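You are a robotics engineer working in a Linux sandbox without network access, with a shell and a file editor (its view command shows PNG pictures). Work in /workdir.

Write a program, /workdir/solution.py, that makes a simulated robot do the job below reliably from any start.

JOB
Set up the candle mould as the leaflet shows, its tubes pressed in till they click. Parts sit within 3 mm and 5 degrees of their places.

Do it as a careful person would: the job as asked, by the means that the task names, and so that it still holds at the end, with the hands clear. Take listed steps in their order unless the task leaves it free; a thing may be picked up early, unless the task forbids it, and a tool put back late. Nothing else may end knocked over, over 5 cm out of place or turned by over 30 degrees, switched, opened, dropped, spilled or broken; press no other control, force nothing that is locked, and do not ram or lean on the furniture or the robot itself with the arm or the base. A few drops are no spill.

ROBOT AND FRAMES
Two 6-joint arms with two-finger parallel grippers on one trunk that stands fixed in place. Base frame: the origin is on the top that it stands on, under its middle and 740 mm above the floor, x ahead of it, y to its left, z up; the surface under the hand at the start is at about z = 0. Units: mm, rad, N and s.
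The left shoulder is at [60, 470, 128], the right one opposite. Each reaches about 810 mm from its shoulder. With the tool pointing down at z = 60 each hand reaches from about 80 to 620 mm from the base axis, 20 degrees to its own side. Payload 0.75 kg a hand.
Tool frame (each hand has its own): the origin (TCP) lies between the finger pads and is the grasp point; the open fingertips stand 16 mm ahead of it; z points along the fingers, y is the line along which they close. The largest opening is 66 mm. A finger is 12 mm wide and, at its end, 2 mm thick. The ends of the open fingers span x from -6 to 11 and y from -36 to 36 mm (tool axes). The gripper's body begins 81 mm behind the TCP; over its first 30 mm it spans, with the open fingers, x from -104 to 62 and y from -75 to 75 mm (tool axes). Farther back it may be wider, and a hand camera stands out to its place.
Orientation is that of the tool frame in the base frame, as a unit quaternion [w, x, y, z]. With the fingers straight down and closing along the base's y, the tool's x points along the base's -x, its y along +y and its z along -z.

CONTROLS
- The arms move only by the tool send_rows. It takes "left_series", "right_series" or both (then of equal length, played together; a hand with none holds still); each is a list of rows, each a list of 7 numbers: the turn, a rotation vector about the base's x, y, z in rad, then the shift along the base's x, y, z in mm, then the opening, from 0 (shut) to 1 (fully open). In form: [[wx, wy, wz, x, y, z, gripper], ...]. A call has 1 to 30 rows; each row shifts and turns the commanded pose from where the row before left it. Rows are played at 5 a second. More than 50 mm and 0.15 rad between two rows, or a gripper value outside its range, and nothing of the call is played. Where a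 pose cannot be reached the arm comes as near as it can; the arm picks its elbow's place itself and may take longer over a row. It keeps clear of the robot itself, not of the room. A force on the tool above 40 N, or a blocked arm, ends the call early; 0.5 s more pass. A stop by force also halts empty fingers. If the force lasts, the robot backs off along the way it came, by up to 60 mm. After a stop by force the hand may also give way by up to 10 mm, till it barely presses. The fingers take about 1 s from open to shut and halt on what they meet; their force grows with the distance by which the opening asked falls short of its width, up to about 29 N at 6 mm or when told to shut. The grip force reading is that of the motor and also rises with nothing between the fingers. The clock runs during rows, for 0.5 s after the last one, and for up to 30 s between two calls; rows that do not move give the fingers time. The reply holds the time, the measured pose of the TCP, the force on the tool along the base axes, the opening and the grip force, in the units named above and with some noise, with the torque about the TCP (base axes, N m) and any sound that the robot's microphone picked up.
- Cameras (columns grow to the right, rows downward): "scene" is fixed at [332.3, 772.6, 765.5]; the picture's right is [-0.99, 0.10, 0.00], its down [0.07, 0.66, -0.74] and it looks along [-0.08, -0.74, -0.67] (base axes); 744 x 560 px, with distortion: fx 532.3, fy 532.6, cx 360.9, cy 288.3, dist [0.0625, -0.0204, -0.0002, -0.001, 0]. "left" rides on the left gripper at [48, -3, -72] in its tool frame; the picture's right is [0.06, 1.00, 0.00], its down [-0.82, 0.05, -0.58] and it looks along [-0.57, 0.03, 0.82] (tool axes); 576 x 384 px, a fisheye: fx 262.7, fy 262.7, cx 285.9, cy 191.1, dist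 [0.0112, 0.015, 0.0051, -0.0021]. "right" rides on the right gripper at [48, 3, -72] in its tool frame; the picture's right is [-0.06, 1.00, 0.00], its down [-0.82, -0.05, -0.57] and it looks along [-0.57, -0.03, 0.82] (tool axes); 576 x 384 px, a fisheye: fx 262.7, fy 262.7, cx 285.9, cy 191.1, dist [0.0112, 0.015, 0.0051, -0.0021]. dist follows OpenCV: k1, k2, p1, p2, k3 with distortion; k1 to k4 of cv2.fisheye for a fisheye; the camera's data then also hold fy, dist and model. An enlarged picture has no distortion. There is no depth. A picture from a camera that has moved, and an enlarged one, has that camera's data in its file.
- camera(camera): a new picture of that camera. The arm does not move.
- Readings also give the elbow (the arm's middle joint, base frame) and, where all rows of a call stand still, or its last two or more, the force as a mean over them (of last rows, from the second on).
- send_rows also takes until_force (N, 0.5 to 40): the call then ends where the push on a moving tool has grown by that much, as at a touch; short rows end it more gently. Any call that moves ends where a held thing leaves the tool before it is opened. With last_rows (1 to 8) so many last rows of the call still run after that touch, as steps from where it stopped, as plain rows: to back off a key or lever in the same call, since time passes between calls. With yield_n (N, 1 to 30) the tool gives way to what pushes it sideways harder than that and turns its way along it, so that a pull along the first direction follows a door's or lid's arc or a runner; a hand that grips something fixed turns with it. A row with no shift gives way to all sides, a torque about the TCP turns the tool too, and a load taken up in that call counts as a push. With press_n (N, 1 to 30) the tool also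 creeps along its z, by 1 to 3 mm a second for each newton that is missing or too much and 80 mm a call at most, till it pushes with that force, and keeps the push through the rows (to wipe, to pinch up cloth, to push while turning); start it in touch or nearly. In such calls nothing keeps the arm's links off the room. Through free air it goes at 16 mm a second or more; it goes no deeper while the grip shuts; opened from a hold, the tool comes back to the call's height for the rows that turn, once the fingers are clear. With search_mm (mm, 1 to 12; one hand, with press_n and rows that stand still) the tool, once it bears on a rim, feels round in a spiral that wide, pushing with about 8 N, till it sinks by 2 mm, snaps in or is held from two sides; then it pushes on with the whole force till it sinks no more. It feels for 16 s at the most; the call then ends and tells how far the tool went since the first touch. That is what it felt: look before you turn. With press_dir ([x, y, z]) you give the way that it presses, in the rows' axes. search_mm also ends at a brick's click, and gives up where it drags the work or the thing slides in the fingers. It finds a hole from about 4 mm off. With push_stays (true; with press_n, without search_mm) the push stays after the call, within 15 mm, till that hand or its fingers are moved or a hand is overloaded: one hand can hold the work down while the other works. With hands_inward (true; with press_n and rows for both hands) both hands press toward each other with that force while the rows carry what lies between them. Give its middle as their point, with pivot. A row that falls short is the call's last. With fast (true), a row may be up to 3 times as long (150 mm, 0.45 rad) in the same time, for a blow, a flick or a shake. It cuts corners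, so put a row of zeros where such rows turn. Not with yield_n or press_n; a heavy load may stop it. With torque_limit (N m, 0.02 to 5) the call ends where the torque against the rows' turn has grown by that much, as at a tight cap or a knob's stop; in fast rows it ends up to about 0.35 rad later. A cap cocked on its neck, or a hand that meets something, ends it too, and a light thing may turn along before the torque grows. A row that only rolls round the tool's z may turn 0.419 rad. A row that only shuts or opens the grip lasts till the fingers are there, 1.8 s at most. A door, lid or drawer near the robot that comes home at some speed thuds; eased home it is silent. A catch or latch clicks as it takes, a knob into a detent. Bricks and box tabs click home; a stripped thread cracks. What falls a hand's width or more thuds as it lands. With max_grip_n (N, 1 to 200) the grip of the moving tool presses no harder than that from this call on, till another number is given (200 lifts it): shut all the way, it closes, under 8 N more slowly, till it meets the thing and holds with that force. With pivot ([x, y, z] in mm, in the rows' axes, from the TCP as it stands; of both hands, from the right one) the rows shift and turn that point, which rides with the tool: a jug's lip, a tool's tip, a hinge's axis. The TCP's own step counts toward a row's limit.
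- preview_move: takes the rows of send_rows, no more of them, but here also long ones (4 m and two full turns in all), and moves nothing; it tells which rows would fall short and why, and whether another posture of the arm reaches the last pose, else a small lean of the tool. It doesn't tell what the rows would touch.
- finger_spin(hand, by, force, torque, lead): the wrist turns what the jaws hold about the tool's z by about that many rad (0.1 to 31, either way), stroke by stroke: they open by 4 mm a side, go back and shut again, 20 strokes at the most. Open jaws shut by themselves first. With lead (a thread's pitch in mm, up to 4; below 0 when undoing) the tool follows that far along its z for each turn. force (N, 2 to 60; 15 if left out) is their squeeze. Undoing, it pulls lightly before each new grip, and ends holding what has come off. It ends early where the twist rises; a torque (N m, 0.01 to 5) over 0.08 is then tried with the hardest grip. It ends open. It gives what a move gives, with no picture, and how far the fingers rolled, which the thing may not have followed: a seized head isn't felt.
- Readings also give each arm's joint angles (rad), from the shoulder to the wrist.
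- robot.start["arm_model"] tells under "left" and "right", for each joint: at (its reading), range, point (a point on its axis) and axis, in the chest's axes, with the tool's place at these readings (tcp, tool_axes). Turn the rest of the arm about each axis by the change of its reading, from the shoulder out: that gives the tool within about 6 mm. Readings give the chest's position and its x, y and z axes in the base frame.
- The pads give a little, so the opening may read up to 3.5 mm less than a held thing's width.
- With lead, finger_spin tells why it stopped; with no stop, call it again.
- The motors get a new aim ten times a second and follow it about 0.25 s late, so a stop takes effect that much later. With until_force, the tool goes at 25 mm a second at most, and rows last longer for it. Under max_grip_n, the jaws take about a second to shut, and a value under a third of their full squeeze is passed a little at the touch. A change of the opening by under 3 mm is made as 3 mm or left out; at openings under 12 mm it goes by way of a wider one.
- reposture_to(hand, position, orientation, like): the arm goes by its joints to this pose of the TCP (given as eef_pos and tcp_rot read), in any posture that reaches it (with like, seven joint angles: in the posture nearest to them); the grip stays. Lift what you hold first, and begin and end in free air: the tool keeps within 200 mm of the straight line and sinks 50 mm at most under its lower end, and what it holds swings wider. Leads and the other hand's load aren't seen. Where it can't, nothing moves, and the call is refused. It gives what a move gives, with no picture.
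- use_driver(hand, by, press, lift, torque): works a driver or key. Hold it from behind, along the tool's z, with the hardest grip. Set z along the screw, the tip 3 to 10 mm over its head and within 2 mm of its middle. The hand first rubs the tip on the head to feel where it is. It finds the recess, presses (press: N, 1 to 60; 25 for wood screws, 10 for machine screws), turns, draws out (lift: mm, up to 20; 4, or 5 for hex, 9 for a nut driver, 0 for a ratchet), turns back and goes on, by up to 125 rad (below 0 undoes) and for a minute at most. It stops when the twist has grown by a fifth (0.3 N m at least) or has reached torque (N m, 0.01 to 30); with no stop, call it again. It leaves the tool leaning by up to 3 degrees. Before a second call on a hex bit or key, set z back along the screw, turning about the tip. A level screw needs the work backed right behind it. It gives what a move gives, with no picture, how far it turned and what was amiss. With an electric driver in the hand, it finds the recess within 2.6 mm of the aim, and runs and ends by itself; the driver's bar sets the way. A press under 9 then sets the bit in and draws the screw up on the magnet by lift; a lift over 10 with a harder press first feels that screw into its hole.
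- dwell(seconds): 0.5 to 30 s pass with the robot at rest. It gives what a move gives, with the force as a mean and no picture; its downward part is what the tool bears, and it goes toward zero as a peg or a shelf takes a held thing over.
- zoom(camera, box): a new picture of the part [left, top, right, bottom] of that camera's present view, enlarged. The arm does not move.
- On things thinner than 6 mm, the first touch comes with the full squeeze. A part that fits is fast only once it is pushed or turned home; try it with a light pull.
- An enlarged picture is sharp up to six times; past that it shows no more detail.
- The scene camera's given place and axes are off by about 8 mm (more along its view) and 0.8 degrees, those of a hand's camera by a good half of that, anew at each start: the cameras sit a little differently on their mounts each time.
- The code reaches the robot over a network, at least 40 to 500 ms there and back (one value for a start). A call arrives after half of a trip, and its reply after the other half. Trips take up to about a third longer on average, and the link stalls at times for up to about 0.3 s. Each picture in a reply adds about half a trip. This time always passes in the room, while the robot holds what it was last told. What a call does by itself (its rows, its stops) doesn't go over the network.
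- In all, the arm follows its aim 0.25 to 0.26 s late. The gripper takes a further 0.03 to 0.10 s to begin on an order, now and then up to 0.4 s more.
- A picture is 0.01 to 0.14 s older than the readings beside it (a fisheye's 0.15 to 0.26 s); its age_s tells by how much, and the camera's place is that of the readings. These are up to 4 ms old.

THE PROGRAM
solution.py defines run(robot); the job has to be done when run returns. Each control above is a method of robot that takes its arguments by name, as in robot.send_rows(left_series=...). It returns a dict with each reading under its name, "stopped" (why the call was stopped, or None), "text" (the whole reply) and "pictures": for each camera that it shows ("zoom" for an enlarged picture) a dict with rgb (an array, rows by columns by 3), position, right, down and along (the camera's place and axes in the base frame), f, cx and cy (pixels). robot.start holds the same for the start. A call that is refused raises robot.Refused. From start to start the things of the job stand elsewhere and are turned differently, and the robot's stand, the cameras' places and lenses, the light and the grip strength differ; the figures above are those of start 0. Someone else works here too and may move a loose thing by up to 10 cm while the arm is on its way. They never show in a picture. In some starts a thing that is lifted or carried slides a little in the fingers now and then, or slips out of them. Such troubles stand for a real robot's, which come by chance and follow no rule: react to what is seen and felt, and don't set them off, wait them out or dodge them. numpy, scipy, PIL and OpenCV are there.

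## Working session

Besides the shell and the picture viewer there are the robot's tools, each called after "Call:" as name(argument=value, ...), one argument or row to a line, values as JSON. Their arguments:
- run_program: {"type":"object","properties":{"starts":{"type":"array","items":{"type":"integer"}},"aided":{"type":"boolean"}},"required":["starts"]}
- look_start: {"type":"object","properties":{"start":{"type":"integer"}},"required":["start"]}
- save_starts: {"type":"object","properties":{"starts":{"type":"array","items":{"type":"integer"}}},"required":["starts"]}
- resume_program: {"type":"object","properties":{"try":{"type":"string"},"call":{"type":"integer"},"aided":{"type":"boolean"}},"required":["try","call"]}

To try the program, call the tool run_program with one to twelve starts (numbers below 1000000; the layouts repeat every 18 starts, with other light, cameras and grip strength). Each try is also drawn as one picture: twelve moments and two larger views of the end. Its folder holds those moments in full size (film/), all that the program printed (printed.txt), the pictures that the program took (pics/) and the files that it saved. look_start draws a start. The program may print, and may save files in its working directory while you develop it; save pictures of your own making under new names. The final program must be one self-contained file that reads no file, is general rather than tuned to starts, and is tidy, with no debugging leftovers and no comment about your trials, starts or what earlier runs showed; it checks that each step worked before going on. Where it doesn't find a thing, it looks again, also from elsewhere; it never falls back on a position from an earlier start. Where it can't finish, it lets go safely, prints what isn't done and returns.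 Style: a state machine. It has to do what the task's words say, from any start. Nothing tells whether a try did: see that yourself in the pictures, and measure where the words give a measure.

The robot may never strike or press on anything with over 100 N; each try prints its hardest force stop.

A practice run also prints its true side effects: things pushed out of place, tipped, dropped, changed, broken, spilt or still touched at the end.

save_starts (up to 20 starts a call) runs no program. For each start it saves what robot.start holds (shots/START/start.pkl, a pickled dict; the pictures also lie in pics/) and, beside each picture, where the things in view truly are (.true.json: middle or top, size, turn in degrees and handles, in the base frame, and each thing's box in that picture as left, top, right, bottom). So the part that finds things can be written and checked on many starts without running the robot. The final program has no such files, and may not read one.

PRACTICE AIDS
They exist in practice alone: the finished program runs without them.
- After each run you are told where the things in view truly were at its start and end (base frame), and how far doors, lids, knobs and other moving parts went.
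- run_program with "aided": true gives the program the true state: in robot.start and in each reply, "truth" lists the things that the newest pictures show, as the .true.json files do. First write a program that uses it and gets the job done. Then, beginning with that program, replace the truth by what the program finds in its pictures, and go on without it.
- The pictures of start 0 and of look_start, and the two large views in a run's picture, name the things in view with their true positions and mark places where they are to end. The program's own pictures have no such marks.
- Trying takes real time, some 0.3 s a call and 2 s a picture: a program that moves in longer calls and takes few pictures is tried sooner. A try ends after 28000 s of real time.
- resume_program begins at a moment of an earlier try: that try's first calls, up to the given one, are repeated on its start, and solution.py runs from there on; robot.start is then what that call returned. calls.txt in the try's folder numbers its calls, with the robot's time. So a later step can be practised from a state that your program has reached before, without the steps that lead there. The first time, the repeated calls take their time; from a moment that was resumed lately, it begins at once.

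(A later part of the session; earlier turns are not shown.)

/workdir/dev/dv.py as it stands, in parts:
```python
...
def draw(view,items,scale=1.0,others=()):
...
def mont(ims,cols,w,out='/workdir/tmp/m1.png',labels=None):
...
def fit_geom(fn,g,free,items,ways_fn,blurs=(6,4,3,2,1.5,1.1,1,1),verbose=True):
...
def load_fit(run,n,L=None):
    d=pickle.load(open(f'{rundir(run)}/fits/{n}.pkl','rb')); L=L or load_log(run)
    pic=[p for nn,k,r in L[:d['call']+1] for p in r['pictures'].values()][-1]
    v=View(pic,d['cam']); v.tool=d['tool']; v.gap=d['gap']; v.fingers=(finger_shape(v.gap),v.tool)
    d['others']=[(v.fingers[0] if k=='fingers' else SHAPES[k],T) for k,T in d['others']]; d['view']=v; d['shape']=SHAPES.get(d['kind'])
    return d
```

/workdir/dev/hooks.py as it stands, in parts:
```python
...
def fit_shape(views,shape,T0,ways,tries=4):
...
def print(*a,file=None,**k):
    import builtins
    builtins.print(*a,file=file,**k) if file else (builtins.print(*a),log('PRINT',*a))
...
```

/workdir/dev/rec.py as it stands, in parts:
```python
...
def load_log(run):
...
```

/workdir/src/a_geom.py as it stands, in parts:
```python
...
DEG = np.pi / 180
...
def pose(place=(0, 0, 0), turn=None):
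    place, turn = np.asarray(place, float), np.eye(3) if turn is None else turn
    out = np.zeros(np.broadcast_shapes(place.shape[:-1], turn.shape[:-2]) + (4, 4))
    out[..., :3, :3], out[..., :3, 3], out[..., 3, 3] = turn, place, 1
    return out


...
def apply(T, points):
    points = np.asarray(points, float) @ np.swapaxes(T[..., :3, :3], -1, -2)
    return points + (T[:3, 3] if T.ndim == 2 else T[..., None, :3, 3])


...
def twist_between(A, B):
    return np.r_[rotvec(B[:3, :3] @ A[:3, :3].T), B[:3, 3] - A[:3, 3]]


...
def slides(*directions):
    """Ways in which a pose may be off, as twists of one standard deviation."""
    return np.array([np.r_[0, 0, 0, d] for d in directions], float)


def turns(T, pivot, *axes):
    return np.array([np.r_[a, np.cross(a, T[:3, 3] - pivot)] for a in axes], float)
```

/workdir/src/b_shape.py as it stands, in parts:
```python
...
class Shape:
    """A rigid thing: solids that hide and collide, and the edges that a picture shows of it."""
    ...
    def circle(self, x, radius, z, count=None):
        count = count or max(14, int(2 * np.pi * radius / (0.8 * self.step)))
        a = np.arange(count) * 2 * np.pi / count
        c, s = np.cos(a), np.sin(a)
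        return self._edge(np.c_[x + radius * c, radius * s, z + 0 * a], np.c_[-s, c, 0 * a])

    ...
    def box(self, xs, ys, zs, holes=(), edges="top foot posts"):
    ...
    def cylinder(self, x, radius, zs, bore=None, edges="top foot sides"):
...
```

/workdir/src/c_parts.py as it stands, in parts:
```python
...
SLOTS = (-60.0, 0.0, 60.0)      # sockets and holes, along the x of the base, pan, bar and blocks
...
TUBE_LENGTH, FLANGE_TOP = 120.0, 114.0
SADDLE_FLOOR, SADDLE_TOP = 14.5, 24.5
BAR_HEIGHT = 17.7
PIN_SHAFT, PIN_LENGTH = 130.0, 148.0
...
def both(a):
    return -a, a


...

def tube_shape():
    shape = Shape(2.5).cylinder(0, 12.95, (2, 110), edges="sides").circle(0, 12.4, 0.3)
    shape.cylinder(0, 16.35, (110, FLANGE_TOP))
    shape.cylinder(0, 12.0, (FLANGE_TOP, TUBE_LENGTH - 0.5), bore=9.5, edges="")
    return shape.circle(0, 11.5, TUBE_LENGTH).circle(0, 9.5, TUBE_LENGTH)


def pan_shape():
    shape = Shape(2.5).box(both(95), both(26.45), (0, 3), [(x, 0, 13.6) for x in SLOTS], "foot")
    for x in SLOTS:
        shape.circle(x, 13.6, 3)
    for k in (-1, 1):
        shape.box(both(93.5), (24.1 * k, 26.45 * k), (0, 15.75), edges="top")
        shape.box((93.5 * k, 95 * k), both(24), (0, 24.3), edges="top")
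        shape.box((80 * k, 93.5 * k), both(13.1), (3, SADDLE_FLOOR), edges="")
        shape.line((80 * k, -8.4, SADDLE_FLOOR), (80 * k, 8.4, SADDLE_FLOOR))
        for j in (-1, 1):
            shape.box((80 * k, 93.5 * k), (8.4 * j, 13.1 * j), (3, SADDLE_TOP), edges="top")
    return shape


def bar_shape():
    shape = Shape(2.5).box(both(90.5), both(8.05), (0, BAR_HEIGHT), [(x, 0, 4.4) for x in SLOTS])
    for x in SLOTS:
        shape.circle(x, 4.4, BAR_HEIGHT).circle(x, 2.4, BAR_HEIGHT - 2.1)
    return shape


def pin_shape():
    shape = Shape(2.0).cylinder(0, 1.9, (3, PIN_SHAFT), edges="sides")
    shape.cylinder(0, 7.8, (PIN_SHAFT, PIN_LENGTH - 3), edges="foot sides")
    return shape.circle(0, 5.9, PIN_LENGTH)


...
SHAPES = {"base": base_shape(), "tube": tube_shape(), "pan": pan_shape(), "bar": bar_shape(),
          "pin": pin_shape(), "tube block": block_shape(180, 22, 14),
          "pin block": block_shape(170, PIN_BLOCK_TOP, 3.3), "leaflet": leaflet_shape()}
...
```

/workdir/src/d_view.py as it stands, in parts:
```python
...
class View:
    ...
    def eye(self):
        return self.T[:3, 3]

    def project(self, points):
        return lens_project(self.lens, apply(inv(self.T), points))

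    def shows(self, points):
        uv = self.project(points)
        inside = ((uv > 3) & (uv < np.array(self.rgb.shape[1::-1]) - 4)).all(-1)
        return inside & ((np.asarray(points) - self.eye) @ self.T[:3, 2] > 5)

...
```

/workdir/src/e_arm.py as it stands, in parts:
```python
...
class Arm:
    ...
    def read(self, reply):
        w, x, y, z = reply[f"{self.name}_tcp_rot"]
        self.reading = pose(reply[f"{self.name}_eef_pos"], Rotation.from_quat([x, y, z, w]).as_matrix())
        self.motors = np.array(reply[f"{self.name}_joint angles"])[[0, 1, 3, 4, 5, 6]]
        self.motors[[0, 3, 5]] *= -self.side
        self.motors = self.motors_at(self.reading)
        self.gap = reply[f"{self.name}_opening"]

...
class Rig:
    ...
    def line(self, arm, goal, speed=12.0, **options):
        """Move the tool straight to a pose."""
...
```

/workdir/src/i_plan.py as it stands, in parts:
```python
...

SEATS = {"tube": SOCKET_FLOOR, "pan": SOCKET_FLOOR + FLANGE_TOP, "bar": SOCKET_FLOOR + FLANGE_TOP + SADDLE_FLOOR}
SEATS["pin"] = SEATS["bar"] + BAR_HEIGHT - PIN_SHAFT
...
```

View /workdir/tmp/m1.png

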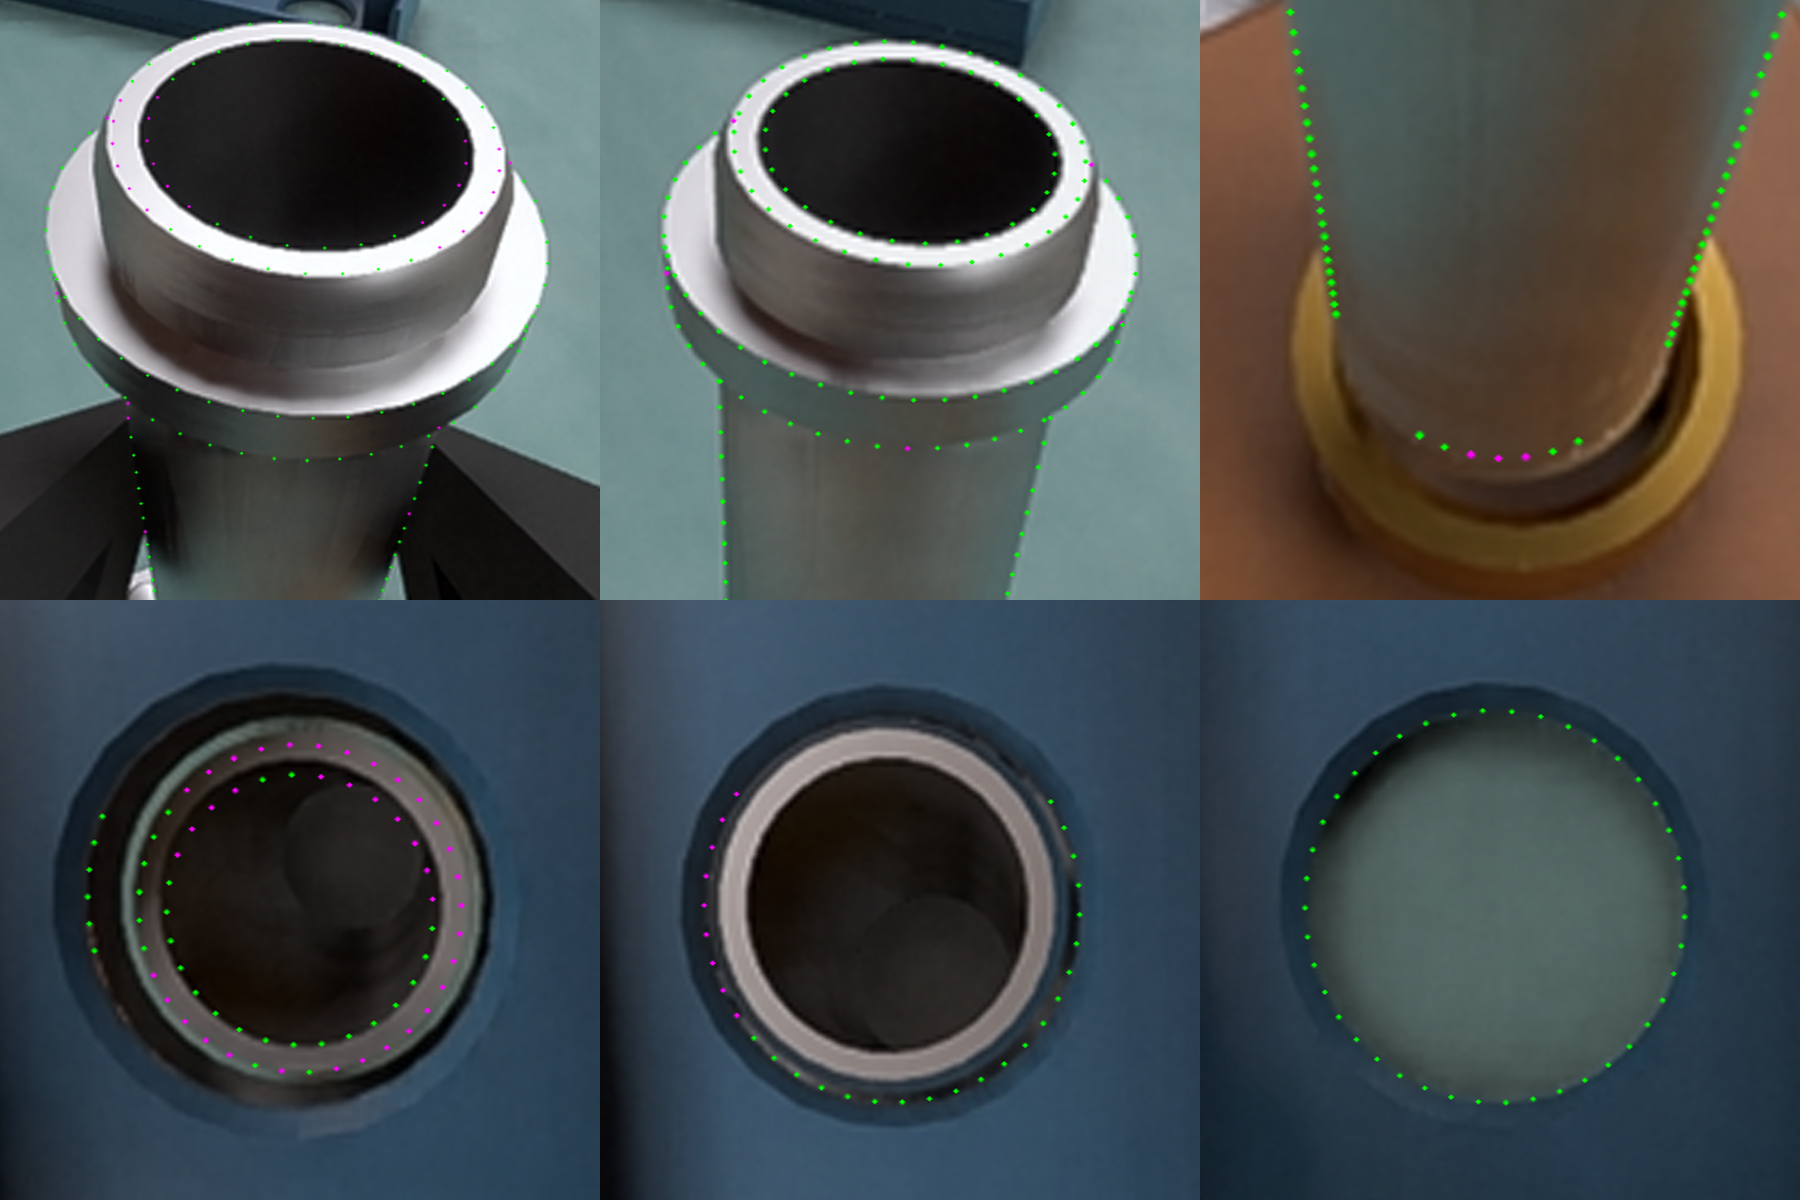

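```bash
cd /workdir; cat > tmp/s4.py <<'E'
exec(open('/workdir/dev/dv.py').read())
L=load_log('013_start56')
def tube(g):
    s=Shape(2.5).cylinder(0,g['r'],(1.2,110),edges="sides").circle(0,g['rf'],g['zf'],30)
    s.cylinder(0,g['R'],(g['z0'],g['z1']),edges="").circle(0,g['R'],g['z0'],50).circle(0,g['R'],g['z1'],50)
    s.cylinder(0,13,(114,119),bore=10,edges="")
    return s.circle(0,g['ro'],120,36).circle(0,g['ri'],120,32)
items=[]
for n in (7,8,18,19,27,28,9,10,12,20,21,29,30,17,26,35):
    p=load_fit('013_start56',n,L); items.append([p['view'],p['T'],p['others']])
W=lambda v,T: np.vstack([slides(*np.eye(3)*1.0),turns(T,apply(T,Z*84),*np.eye(3)*1*DEG)])
g=fit_geom(tube,dict(r=13,rf=13,zf=1.0,R=16.4,z0=110,z1=114,ro=12,ri=10),['r','zf','R','z0','z1','ro','ri'],items,W,blurs=(3,2,1.5,1.1,1,1))
sh=tube(g); ims=[]
for it in items:
    f=fit_shape([(it[0],it[2])],sh,it[1],W(it[0],it[1])); print(round(f.score,2),end=' ')
for k in (1,6,8,13): ims.append(draw(items[k][0],[(sh,items[k][1])],1.5,items[k][2]))
mont(ims,2,860)
E
python3 tmp/s4.py
```

```text
{'r': 12.94, 'rf': 13.0, 'zf': 1.67, 'R': 16.46, 'z0': 109.98, 'z1': 114.01, 'ro': 11.96, 'ri': 10.06}
0.97 0.96 0.98 0.98 0.94 0.96 0.94 0.97 0.97 0.91 0.96 0.96 0.98 0.93 0.96 0.96 
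```

View /workdir/tmp/m1.png

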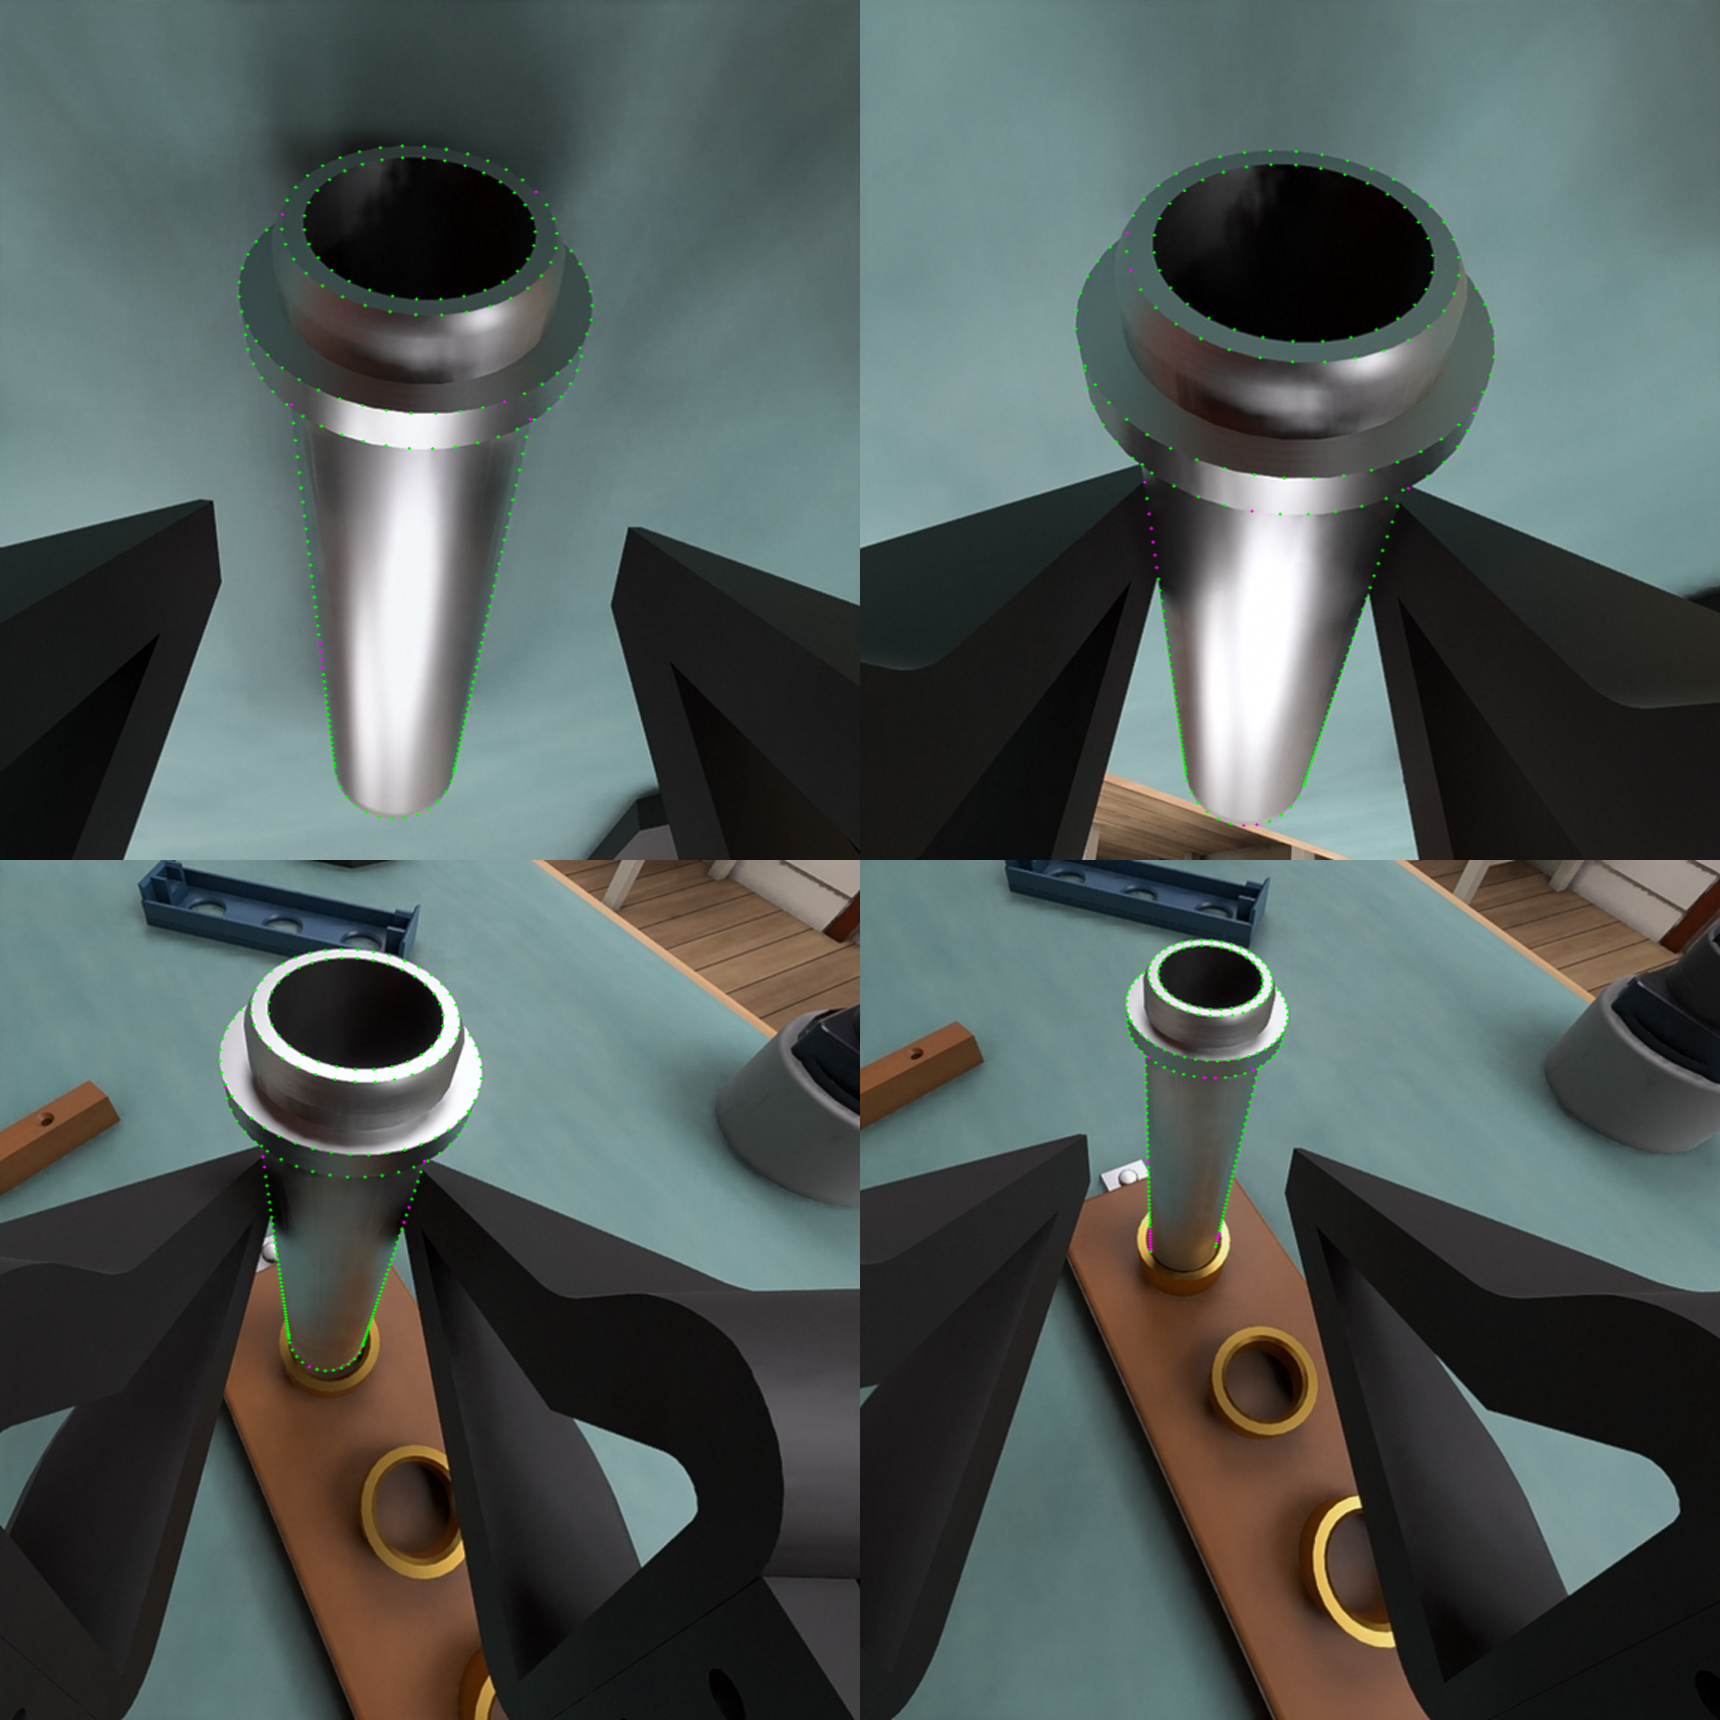

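```bash
cd /workdir; python3 - <<'E'
f='/workdir/src/c_parts.py'; s=open(f).read()
a=s.index('def tube_shape'); b=s.index('def pan_shape')
s=s[:a]+'''def tube_shape():
    shape = Shape(2.5).cylinder(0, 12.95, (1.6, 110), edges="foot sides").cylinder(0, 16.45, (110, FLANGE_TOP))
    shape.cylinder(0, 13, (FLANGE_TOP, TUBE_LENGTH - 1), bore=10, edges="")
    return shape.circle(0, 11.96, TUBE_LENGTH).circle(0, 10.05, TUBE_LENGTH)


'''+s[b:]
s=s.replace('"tube": SOCKET','"tube": SOCKET')
open(f,'w').write(s)
E
cat > tmp/s3.py <<'E'
exec(open('/workdir/dev/dv.py').read())
L=load_log('013_start56'); ims=[]
def crop(v,im,S,P,m=25):
    uv=v.project(P); lo=np.maximum((uv.min(0)-m)*S,0).astype(int); hi=((uv.max(0)+m)*S).astype(int); n=max(hi-lo); im=np.pad(im,((0,n),(0,n),(0,0))); return im[lo[1]:lo[1]+n,lo[0]:lo[0]+n]
for n in (36,40,50,68,65,69):
    p=load_fit('013_start56',n,L); v=p['view']; S=3; T=p['T']; sh=p['shape']
    if p['kind']=='bar': T=T@pose(-Z*14.5); sh=SHAPES['pan']
    im=draw(v,[(sh,T)],S,p['others'] if p['kind']!='bar' else [v.fingers]); im=np.uint8(255*(im/255.)**0.6)
    if p['kind']=='pin': P=apply(T,np.array(list(itertools.product(both(10),both(10),(110,148)))))
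    else:
        P=[apply(T,np.array(list(itertools.product((75*k,97*k),both(28),(0,25))))) for k in (-1,1)]; P=max(P,key=lambda p:v.shows(p).sum())
    ims.append(crop(v,im,S,P,5))
mont(ims,3,600)
E
python3 tmp/s3.py
```

```text
(no output)
```

View /workdir/tmp/m1.png

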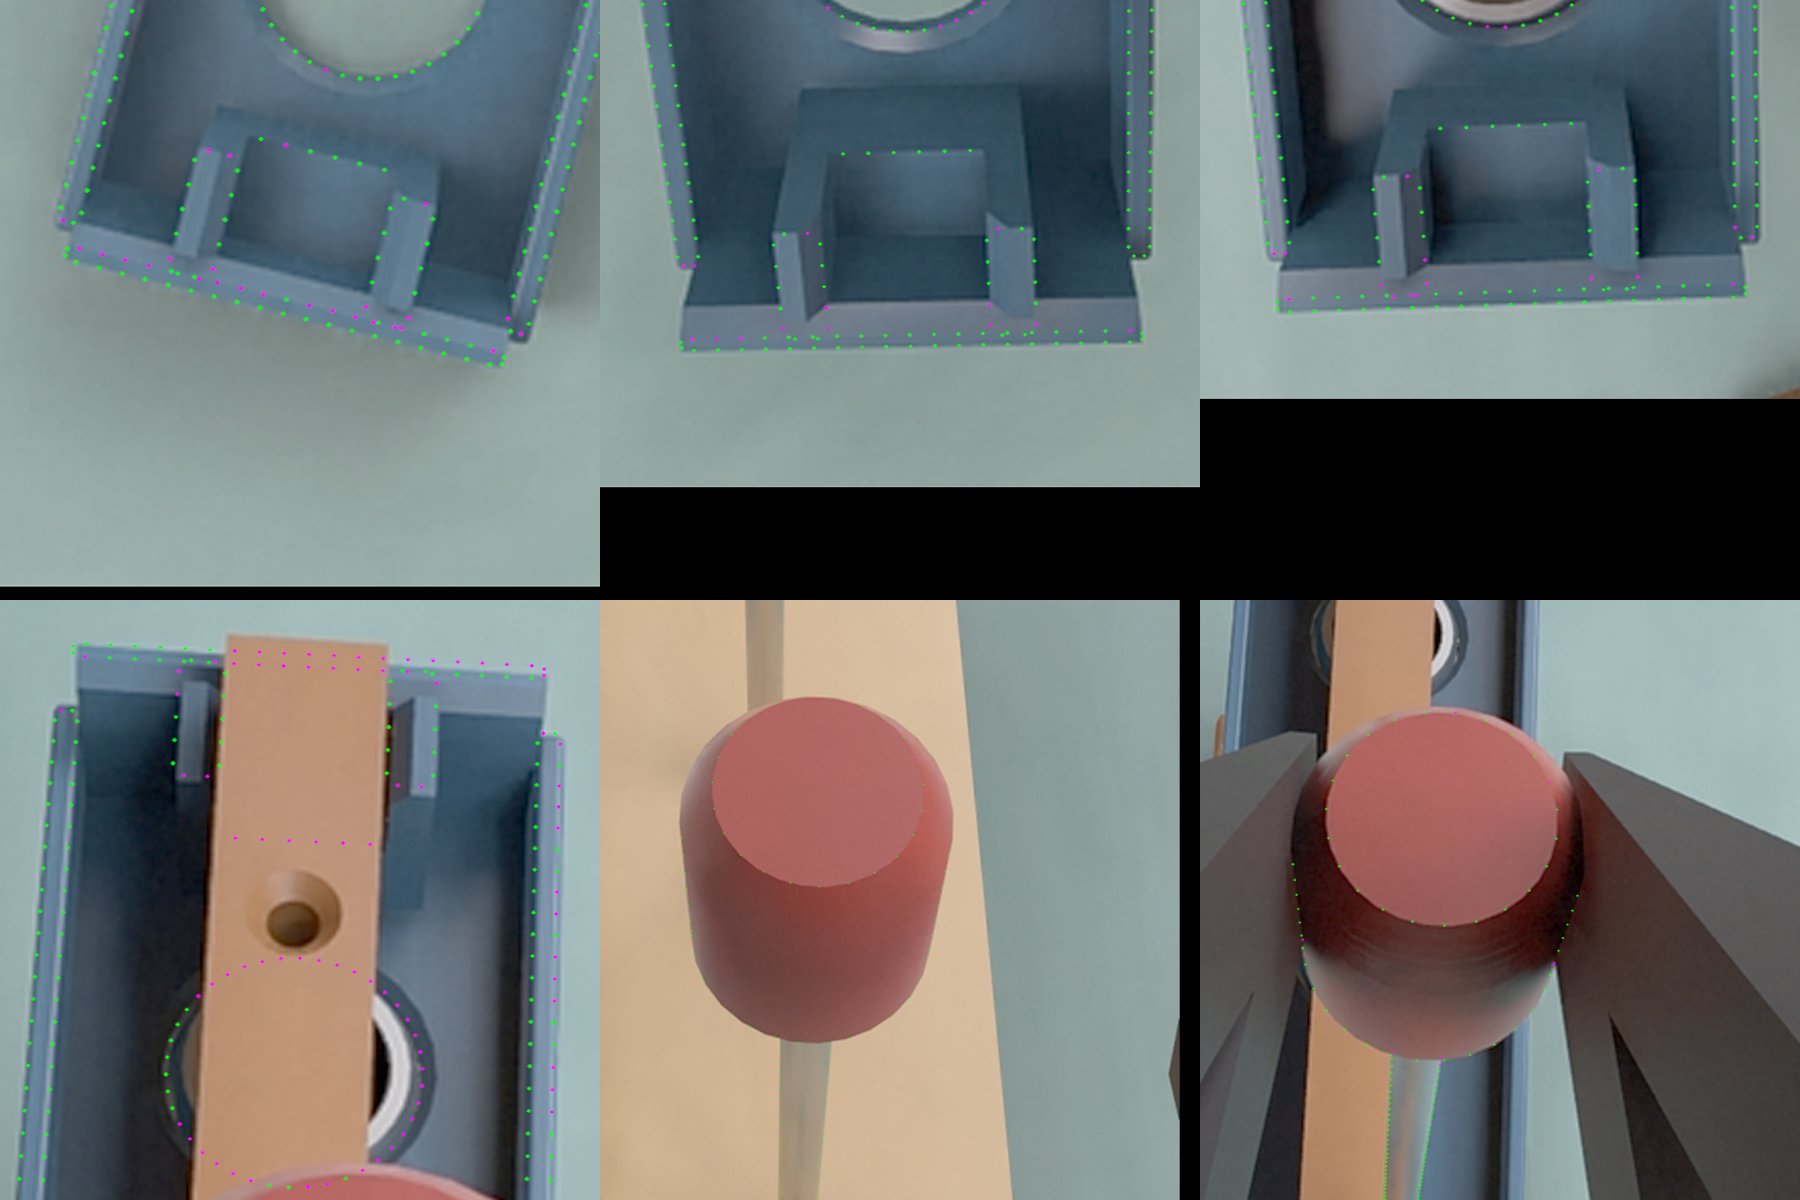

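```bash
cd /workdir; cat > tmp/s4.py <<'E'
exec(open('/workdir/dev/dv.py').read())
L=load_log('013_start56')
def pan(g):
    s=Shape(2.5).box(both(95),both(g['w']),(0,3),[(x,0,g['rh']+.1) for x in SLOTS],"foot")
    for x in SLOTS: s.circle(x,g['rh'],g['zh'],40).circle(x,g['rc'],3.01,44)
    for k in (-1,1):
        s.box(both(g['l']),(g['wi']*k,g['w']*k),(0,g['h']),edges="top")
        s.box((g['xi']*k,g['xo']*k),both(24),(0,g['zc']),edges="")
        s.line((g['xi']*k,-24,g['zc']),(g['xi']*k,24,g['zc'])).line((g['xo']*k,-24,g['zt']),(g['xo']*k,24,g['zt']))
        s.box((g['xs']*k,g['xi']*k),both(13.1),(3,g['zs']),edges="")
        s.line((g['xs']*k,-8.4,g['zs']),(g['xs']*k,8.4,g['zs']))
        for j in (-1,1):
            s.box((g['xs']*k,g['xi']*k),(g['yi']*j,g['yo']*j),(3,g['zc']),edges="")
            for y,z in ((g['yi'],g['zc']),(g['yt'],g['zt']),(g['yo'],g['zt'])): s.line((g['xs']*k,y*j,z),(g['xi']*k,y*j,z))
    return s
items=[]
for n in (36,38,39,40,41,43,50,59,62):
    p=load_fit('013_start56',n,L); items.append([p['view'],p['T'],p['others']])
W=lambda v,T: np.vstack([slides(*np.eye(3)*0.7),turns(T,apply(T,Z*10),*np.eye(3)*.5*DEG)])
g=dict(w=26.45,wi=24.1,h=15.75,l=93.6,rh=13.6,zh=1.5,rc=15.4,xi=90.9,xo=95.2,zc=21.4,zt=24.4,xs=80.1,zs=14.5,yi=8.5,yt=10.9,yo=13.1)
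g=fit_geom(pan,g,[k for k in g if k not in('l',)],items,W,blurs=(2.5,2,1.5,1.1,1,1))
sh=pan(g); ims=[]
for it in items:
    f=fit_shape([(it[0],it[2])],sh,it[1],W(it[0],it[1])); print(round(f.score,2),end=' ')
for k in (0,3): ims.append(np.uint8(255*(draw(items[k][0],[(sh,items[k][1])],2,items[k][2])/255.)**.7))
mont(ims,2,950)
E
python3 tmp/s4.py
```

```text
{'w': 26.62, 'wi': 24.07, 'h': 13.72, 'l': 93.6, 'rh': 13.72, 'zh': -1.12, 'rc': 14.97, 'xi': 91.16, 'xo': 94.68, 'zc': 20.49, 'zt': 22.53, 'xs': 79.53, 'zs': 12.69, 'yi': 8.45, 'yt': 10.48, 'yo': 13.06}
0.93 0.95 0.92 0.94 0.94 0.94 0.91 0.83 0.88 
```

View /workdir/tmp/m1.png

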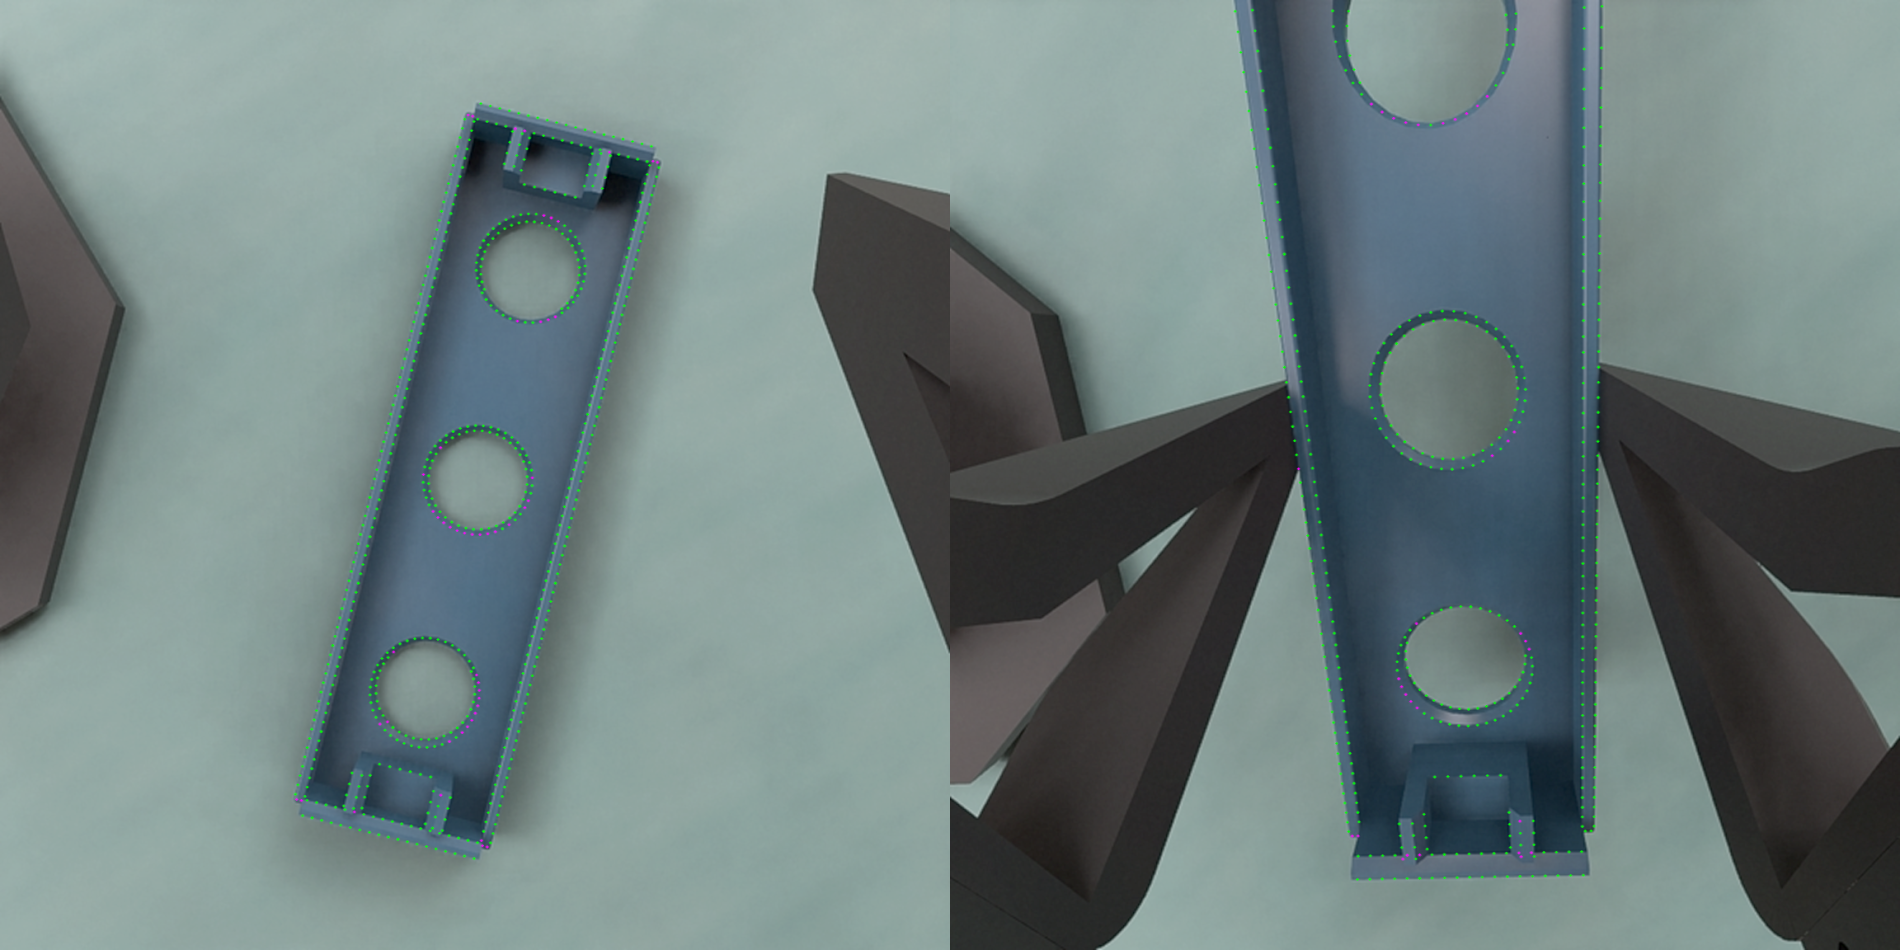

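```bash
cd /workdir; python3 - <<'E'
f='/workdir/src/c_parts.py'; s=open(f).read()
a=s.index('def pan_shape'); b=s.index('def bar_shape')
s=s[:a]+'''def pan_shape():
    shape = Shape(2.5).box(both(94.6), both(26.55), (0, 1.2), [(x, 0, 13.7) for x in SLOTS], "foot")
    shape.box(both(94.6), both(26.55), (0.8, 4.8), [(x, 0, 15) for x in SLOTS], "")
    for x in SLOTS:
        shape.circle(x, 13.7, 1).circle(x, 15, 4.8)
    for k in (-1, 1):
        shape.box(both(93.6), (24.1 * k, 26.55 * k), (0, 15.7), edges="top")
        shape.box((91.15 * k, 94.7 * k), both(24), (0, 22.5), edges="")
        shape.box((79.6 * k, 91.15 * k), both(13.1), (3, SADDLE_FLOOR), edges="")
        for x, y, z in ((79.6, 8.4, SADDLE_FLOOR), (91.15, 24, 22.5), (94.7, 24, SADDLE_TOP)):
            shape.line((x * k, -y, z), (x * k, y, z))
        for j in (-1, 1):
            shape.box((79.6 * k, 91.15 * k), (8.45 * j, 13.1 * j), (3, 22.5), edges="")
            for y, z in ((8.45, 22.5), (10.5, SADDLE_TOP), (13.05, SADDLE_TOP)):
                shape.line((79.6 * k, y * j, z), (91.15 * k, y * j, z))
    return shape


'''+s[b:]
s=s.replace("SADDLE_FLOOR, SADDLE_TOP = 14.5, 24.5","SADDLE_FLOOR, SADDLE_TOP = 14.8, 24.5")
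s=s.replace('''cylinder(0, 1.9, (3, PIN_SHAFT), edges="sides")''','''cylinder(0, 1.9, (2.5, PIN_SHAFT), edges="foot sides")''')
open(f,'w').write(s)
f='/workdir/src/d_view.py'; s=open(f).read()
s=s.replace("< 0.985","< 0.995"); open(f,'w').write(s)
E
cat > tmp/s5.py <<'E'
exec(open('/workdir/dev/dv.py').read())
run=sys.argv[1]; L=load_log(run)
for n in map(int,sys.argv[2:]):
    p=load_fit(run,n,L); f=fit_shape([(p['view'],p['others'])],p['shape'],p['T0'],p['ways']); t=twist_between(p['T0'],f.T)
    print(n,p['who'],p['kind'],f'{f.score:.2f} n{f.count} m{f.merit:.2f} ev{f.evidence:.0f}',np.r_[t[:3]/DEG,t[3:]].round(1))
E
python3 tmp/s5.py 013_start56 1 2 3 4 5 6 36 37 38 40 42 44 46 48 49 50 51 52 53 54 59 61 62 64 65 66 67 69 73 76 82
```

```text
1 examine tube 0.88 n206 m0.54 ev70 [-0.  -0.  -1.3 -0.  -3.6  1.6]
2 examine tube 0.59 n206 m0.34 ev28 [ 0.   0.  -1.3 -0.1 -0.6  1.2]
3 examine tube 0.80 n203 m0.50 ev60 [-0.   0.   0.  -3.8 -2.2  0.7]
4 examine tube 0.56 n205 m0.33 ev26 [ 0.  -0.   0.  -3.6 -1.   0.8]
5 examine tube 0.55 n203 m0.31 ev23 [-0.   0.  -0.4 -4.6 -0.4  1.1]
6 examine tube 0.79 n207 m0.48 ev59 [ 0.  -0.  -0.5 -4.8  1.3  1.1]
36 examine pan 0.93 n710 m0.71 ev362 [0.  0.  0.1 0.3 0.  3.2]
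37 examine pan 0.79 n321 m0.55 ev113 [ 0.   0.   0.1 -1.   1.3 -2.9]
38 measure pan 0.95 n560 m0.70 ev281 [ 0.2  0.2 -0.  -0.1 -0.2  0.2]
40 measure_held pan 0.95 n532 m0.71 ev270 [-0.2 -0.1  0.2  0.4 -0.3 -0.4]
42 measure stand 0.88 n247 m0.68 ev118 [ 0.1  0.   0.  -0.6 -0.9 -0.2]
44 measure stand 0.82 n192 m0.62 ev80 [ 0.2 -0.1  0.  -0.3 -0.8  0.2]
46 measure stand 0.84 n205 m0.63 ev88 [ 0.2 -0.2  0.1 -0.5 -1.5 -0.3]
48 measure stand 0.82 n203 m0.63 ev88 [ 0.2 -0.1  0.  -0.2 -0.8  0.2]
49 measure stand 1.00 n193 m0.80 ev116 [-0.1 -0.   0.  -0.3 -1.9 -0.1]
50 measure pan 0.90 n527 m0.70 ev265 [-0.7 -0.3  0.1  0.7 -0.3 -0.2]
51 examine bar 1.00 n252 m0.81 ev154 [ 0.   0.  -0.   0.2 -0.1  1.1]
52 examine bar 0.56 n192 m0.46 ev50 [ 0.   0.  -0.  -0.9  0.2  0.1]
53 examine bar 0.56 n192 m0.46 ev50 [-0.  -0.   0.   1.3 -0.4  0.2]
54 examine bar 0.94 n228 m0.74 ev123 [ 0.  -0.  -0.   0.2 -0.1  1.4]
59 measure pan 0.84 n215 m0.62 ev91 [-0.2 -0.1 -0.4 -0.4 -1.1  1.5]
61 measure pan 0.87 n214 m0.63 ev92 [-0.3 -0.4 -0.4 -0.1 -1.   1.5]
62 measure pan 0.87 n378 m0.66 ev172 [-0.6 -0.9 -0.3  0.3 -0.6  1.9]
64 measure pin 0.99 n83 m0.64 ev36 [ 0.2  1.4  0.  -4.5  1.4  0.4]
65 measure pin 0.98 n99 m0.65 ev45 [ 0.1 -0.  -0.   0.2  0.1  0.1]
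66 measure_held pin 0.97 n119 m0.67 ev56 [ 0.1 -0.2 -0.1  0.4  0.6 -0.5]
67 measure_held pin 0.94 n161 m0.68 ev77 [-0.3  0.2  0.1 -0.4 -0.7  0.3]
69 measure_held pin 0.91 n161 m0.66 ev73 [-0.1  0.1  0.  -0.3 -0.3  0.1]
73 measure_held pin 0.93 n161 m0.68 ev77 [-0.3  0.   0.  -0.  -0.7  0.1]
76 measure pin 0.94 n53 m0.52 ev17 [-0.8 -0.8  0.   1.6 -1.3  0. ]
82 measure_held pin 0.91 n162 m0.66 ev74 [-0.2  0.1  0.1 -0.3 -0.4  0. ]
```

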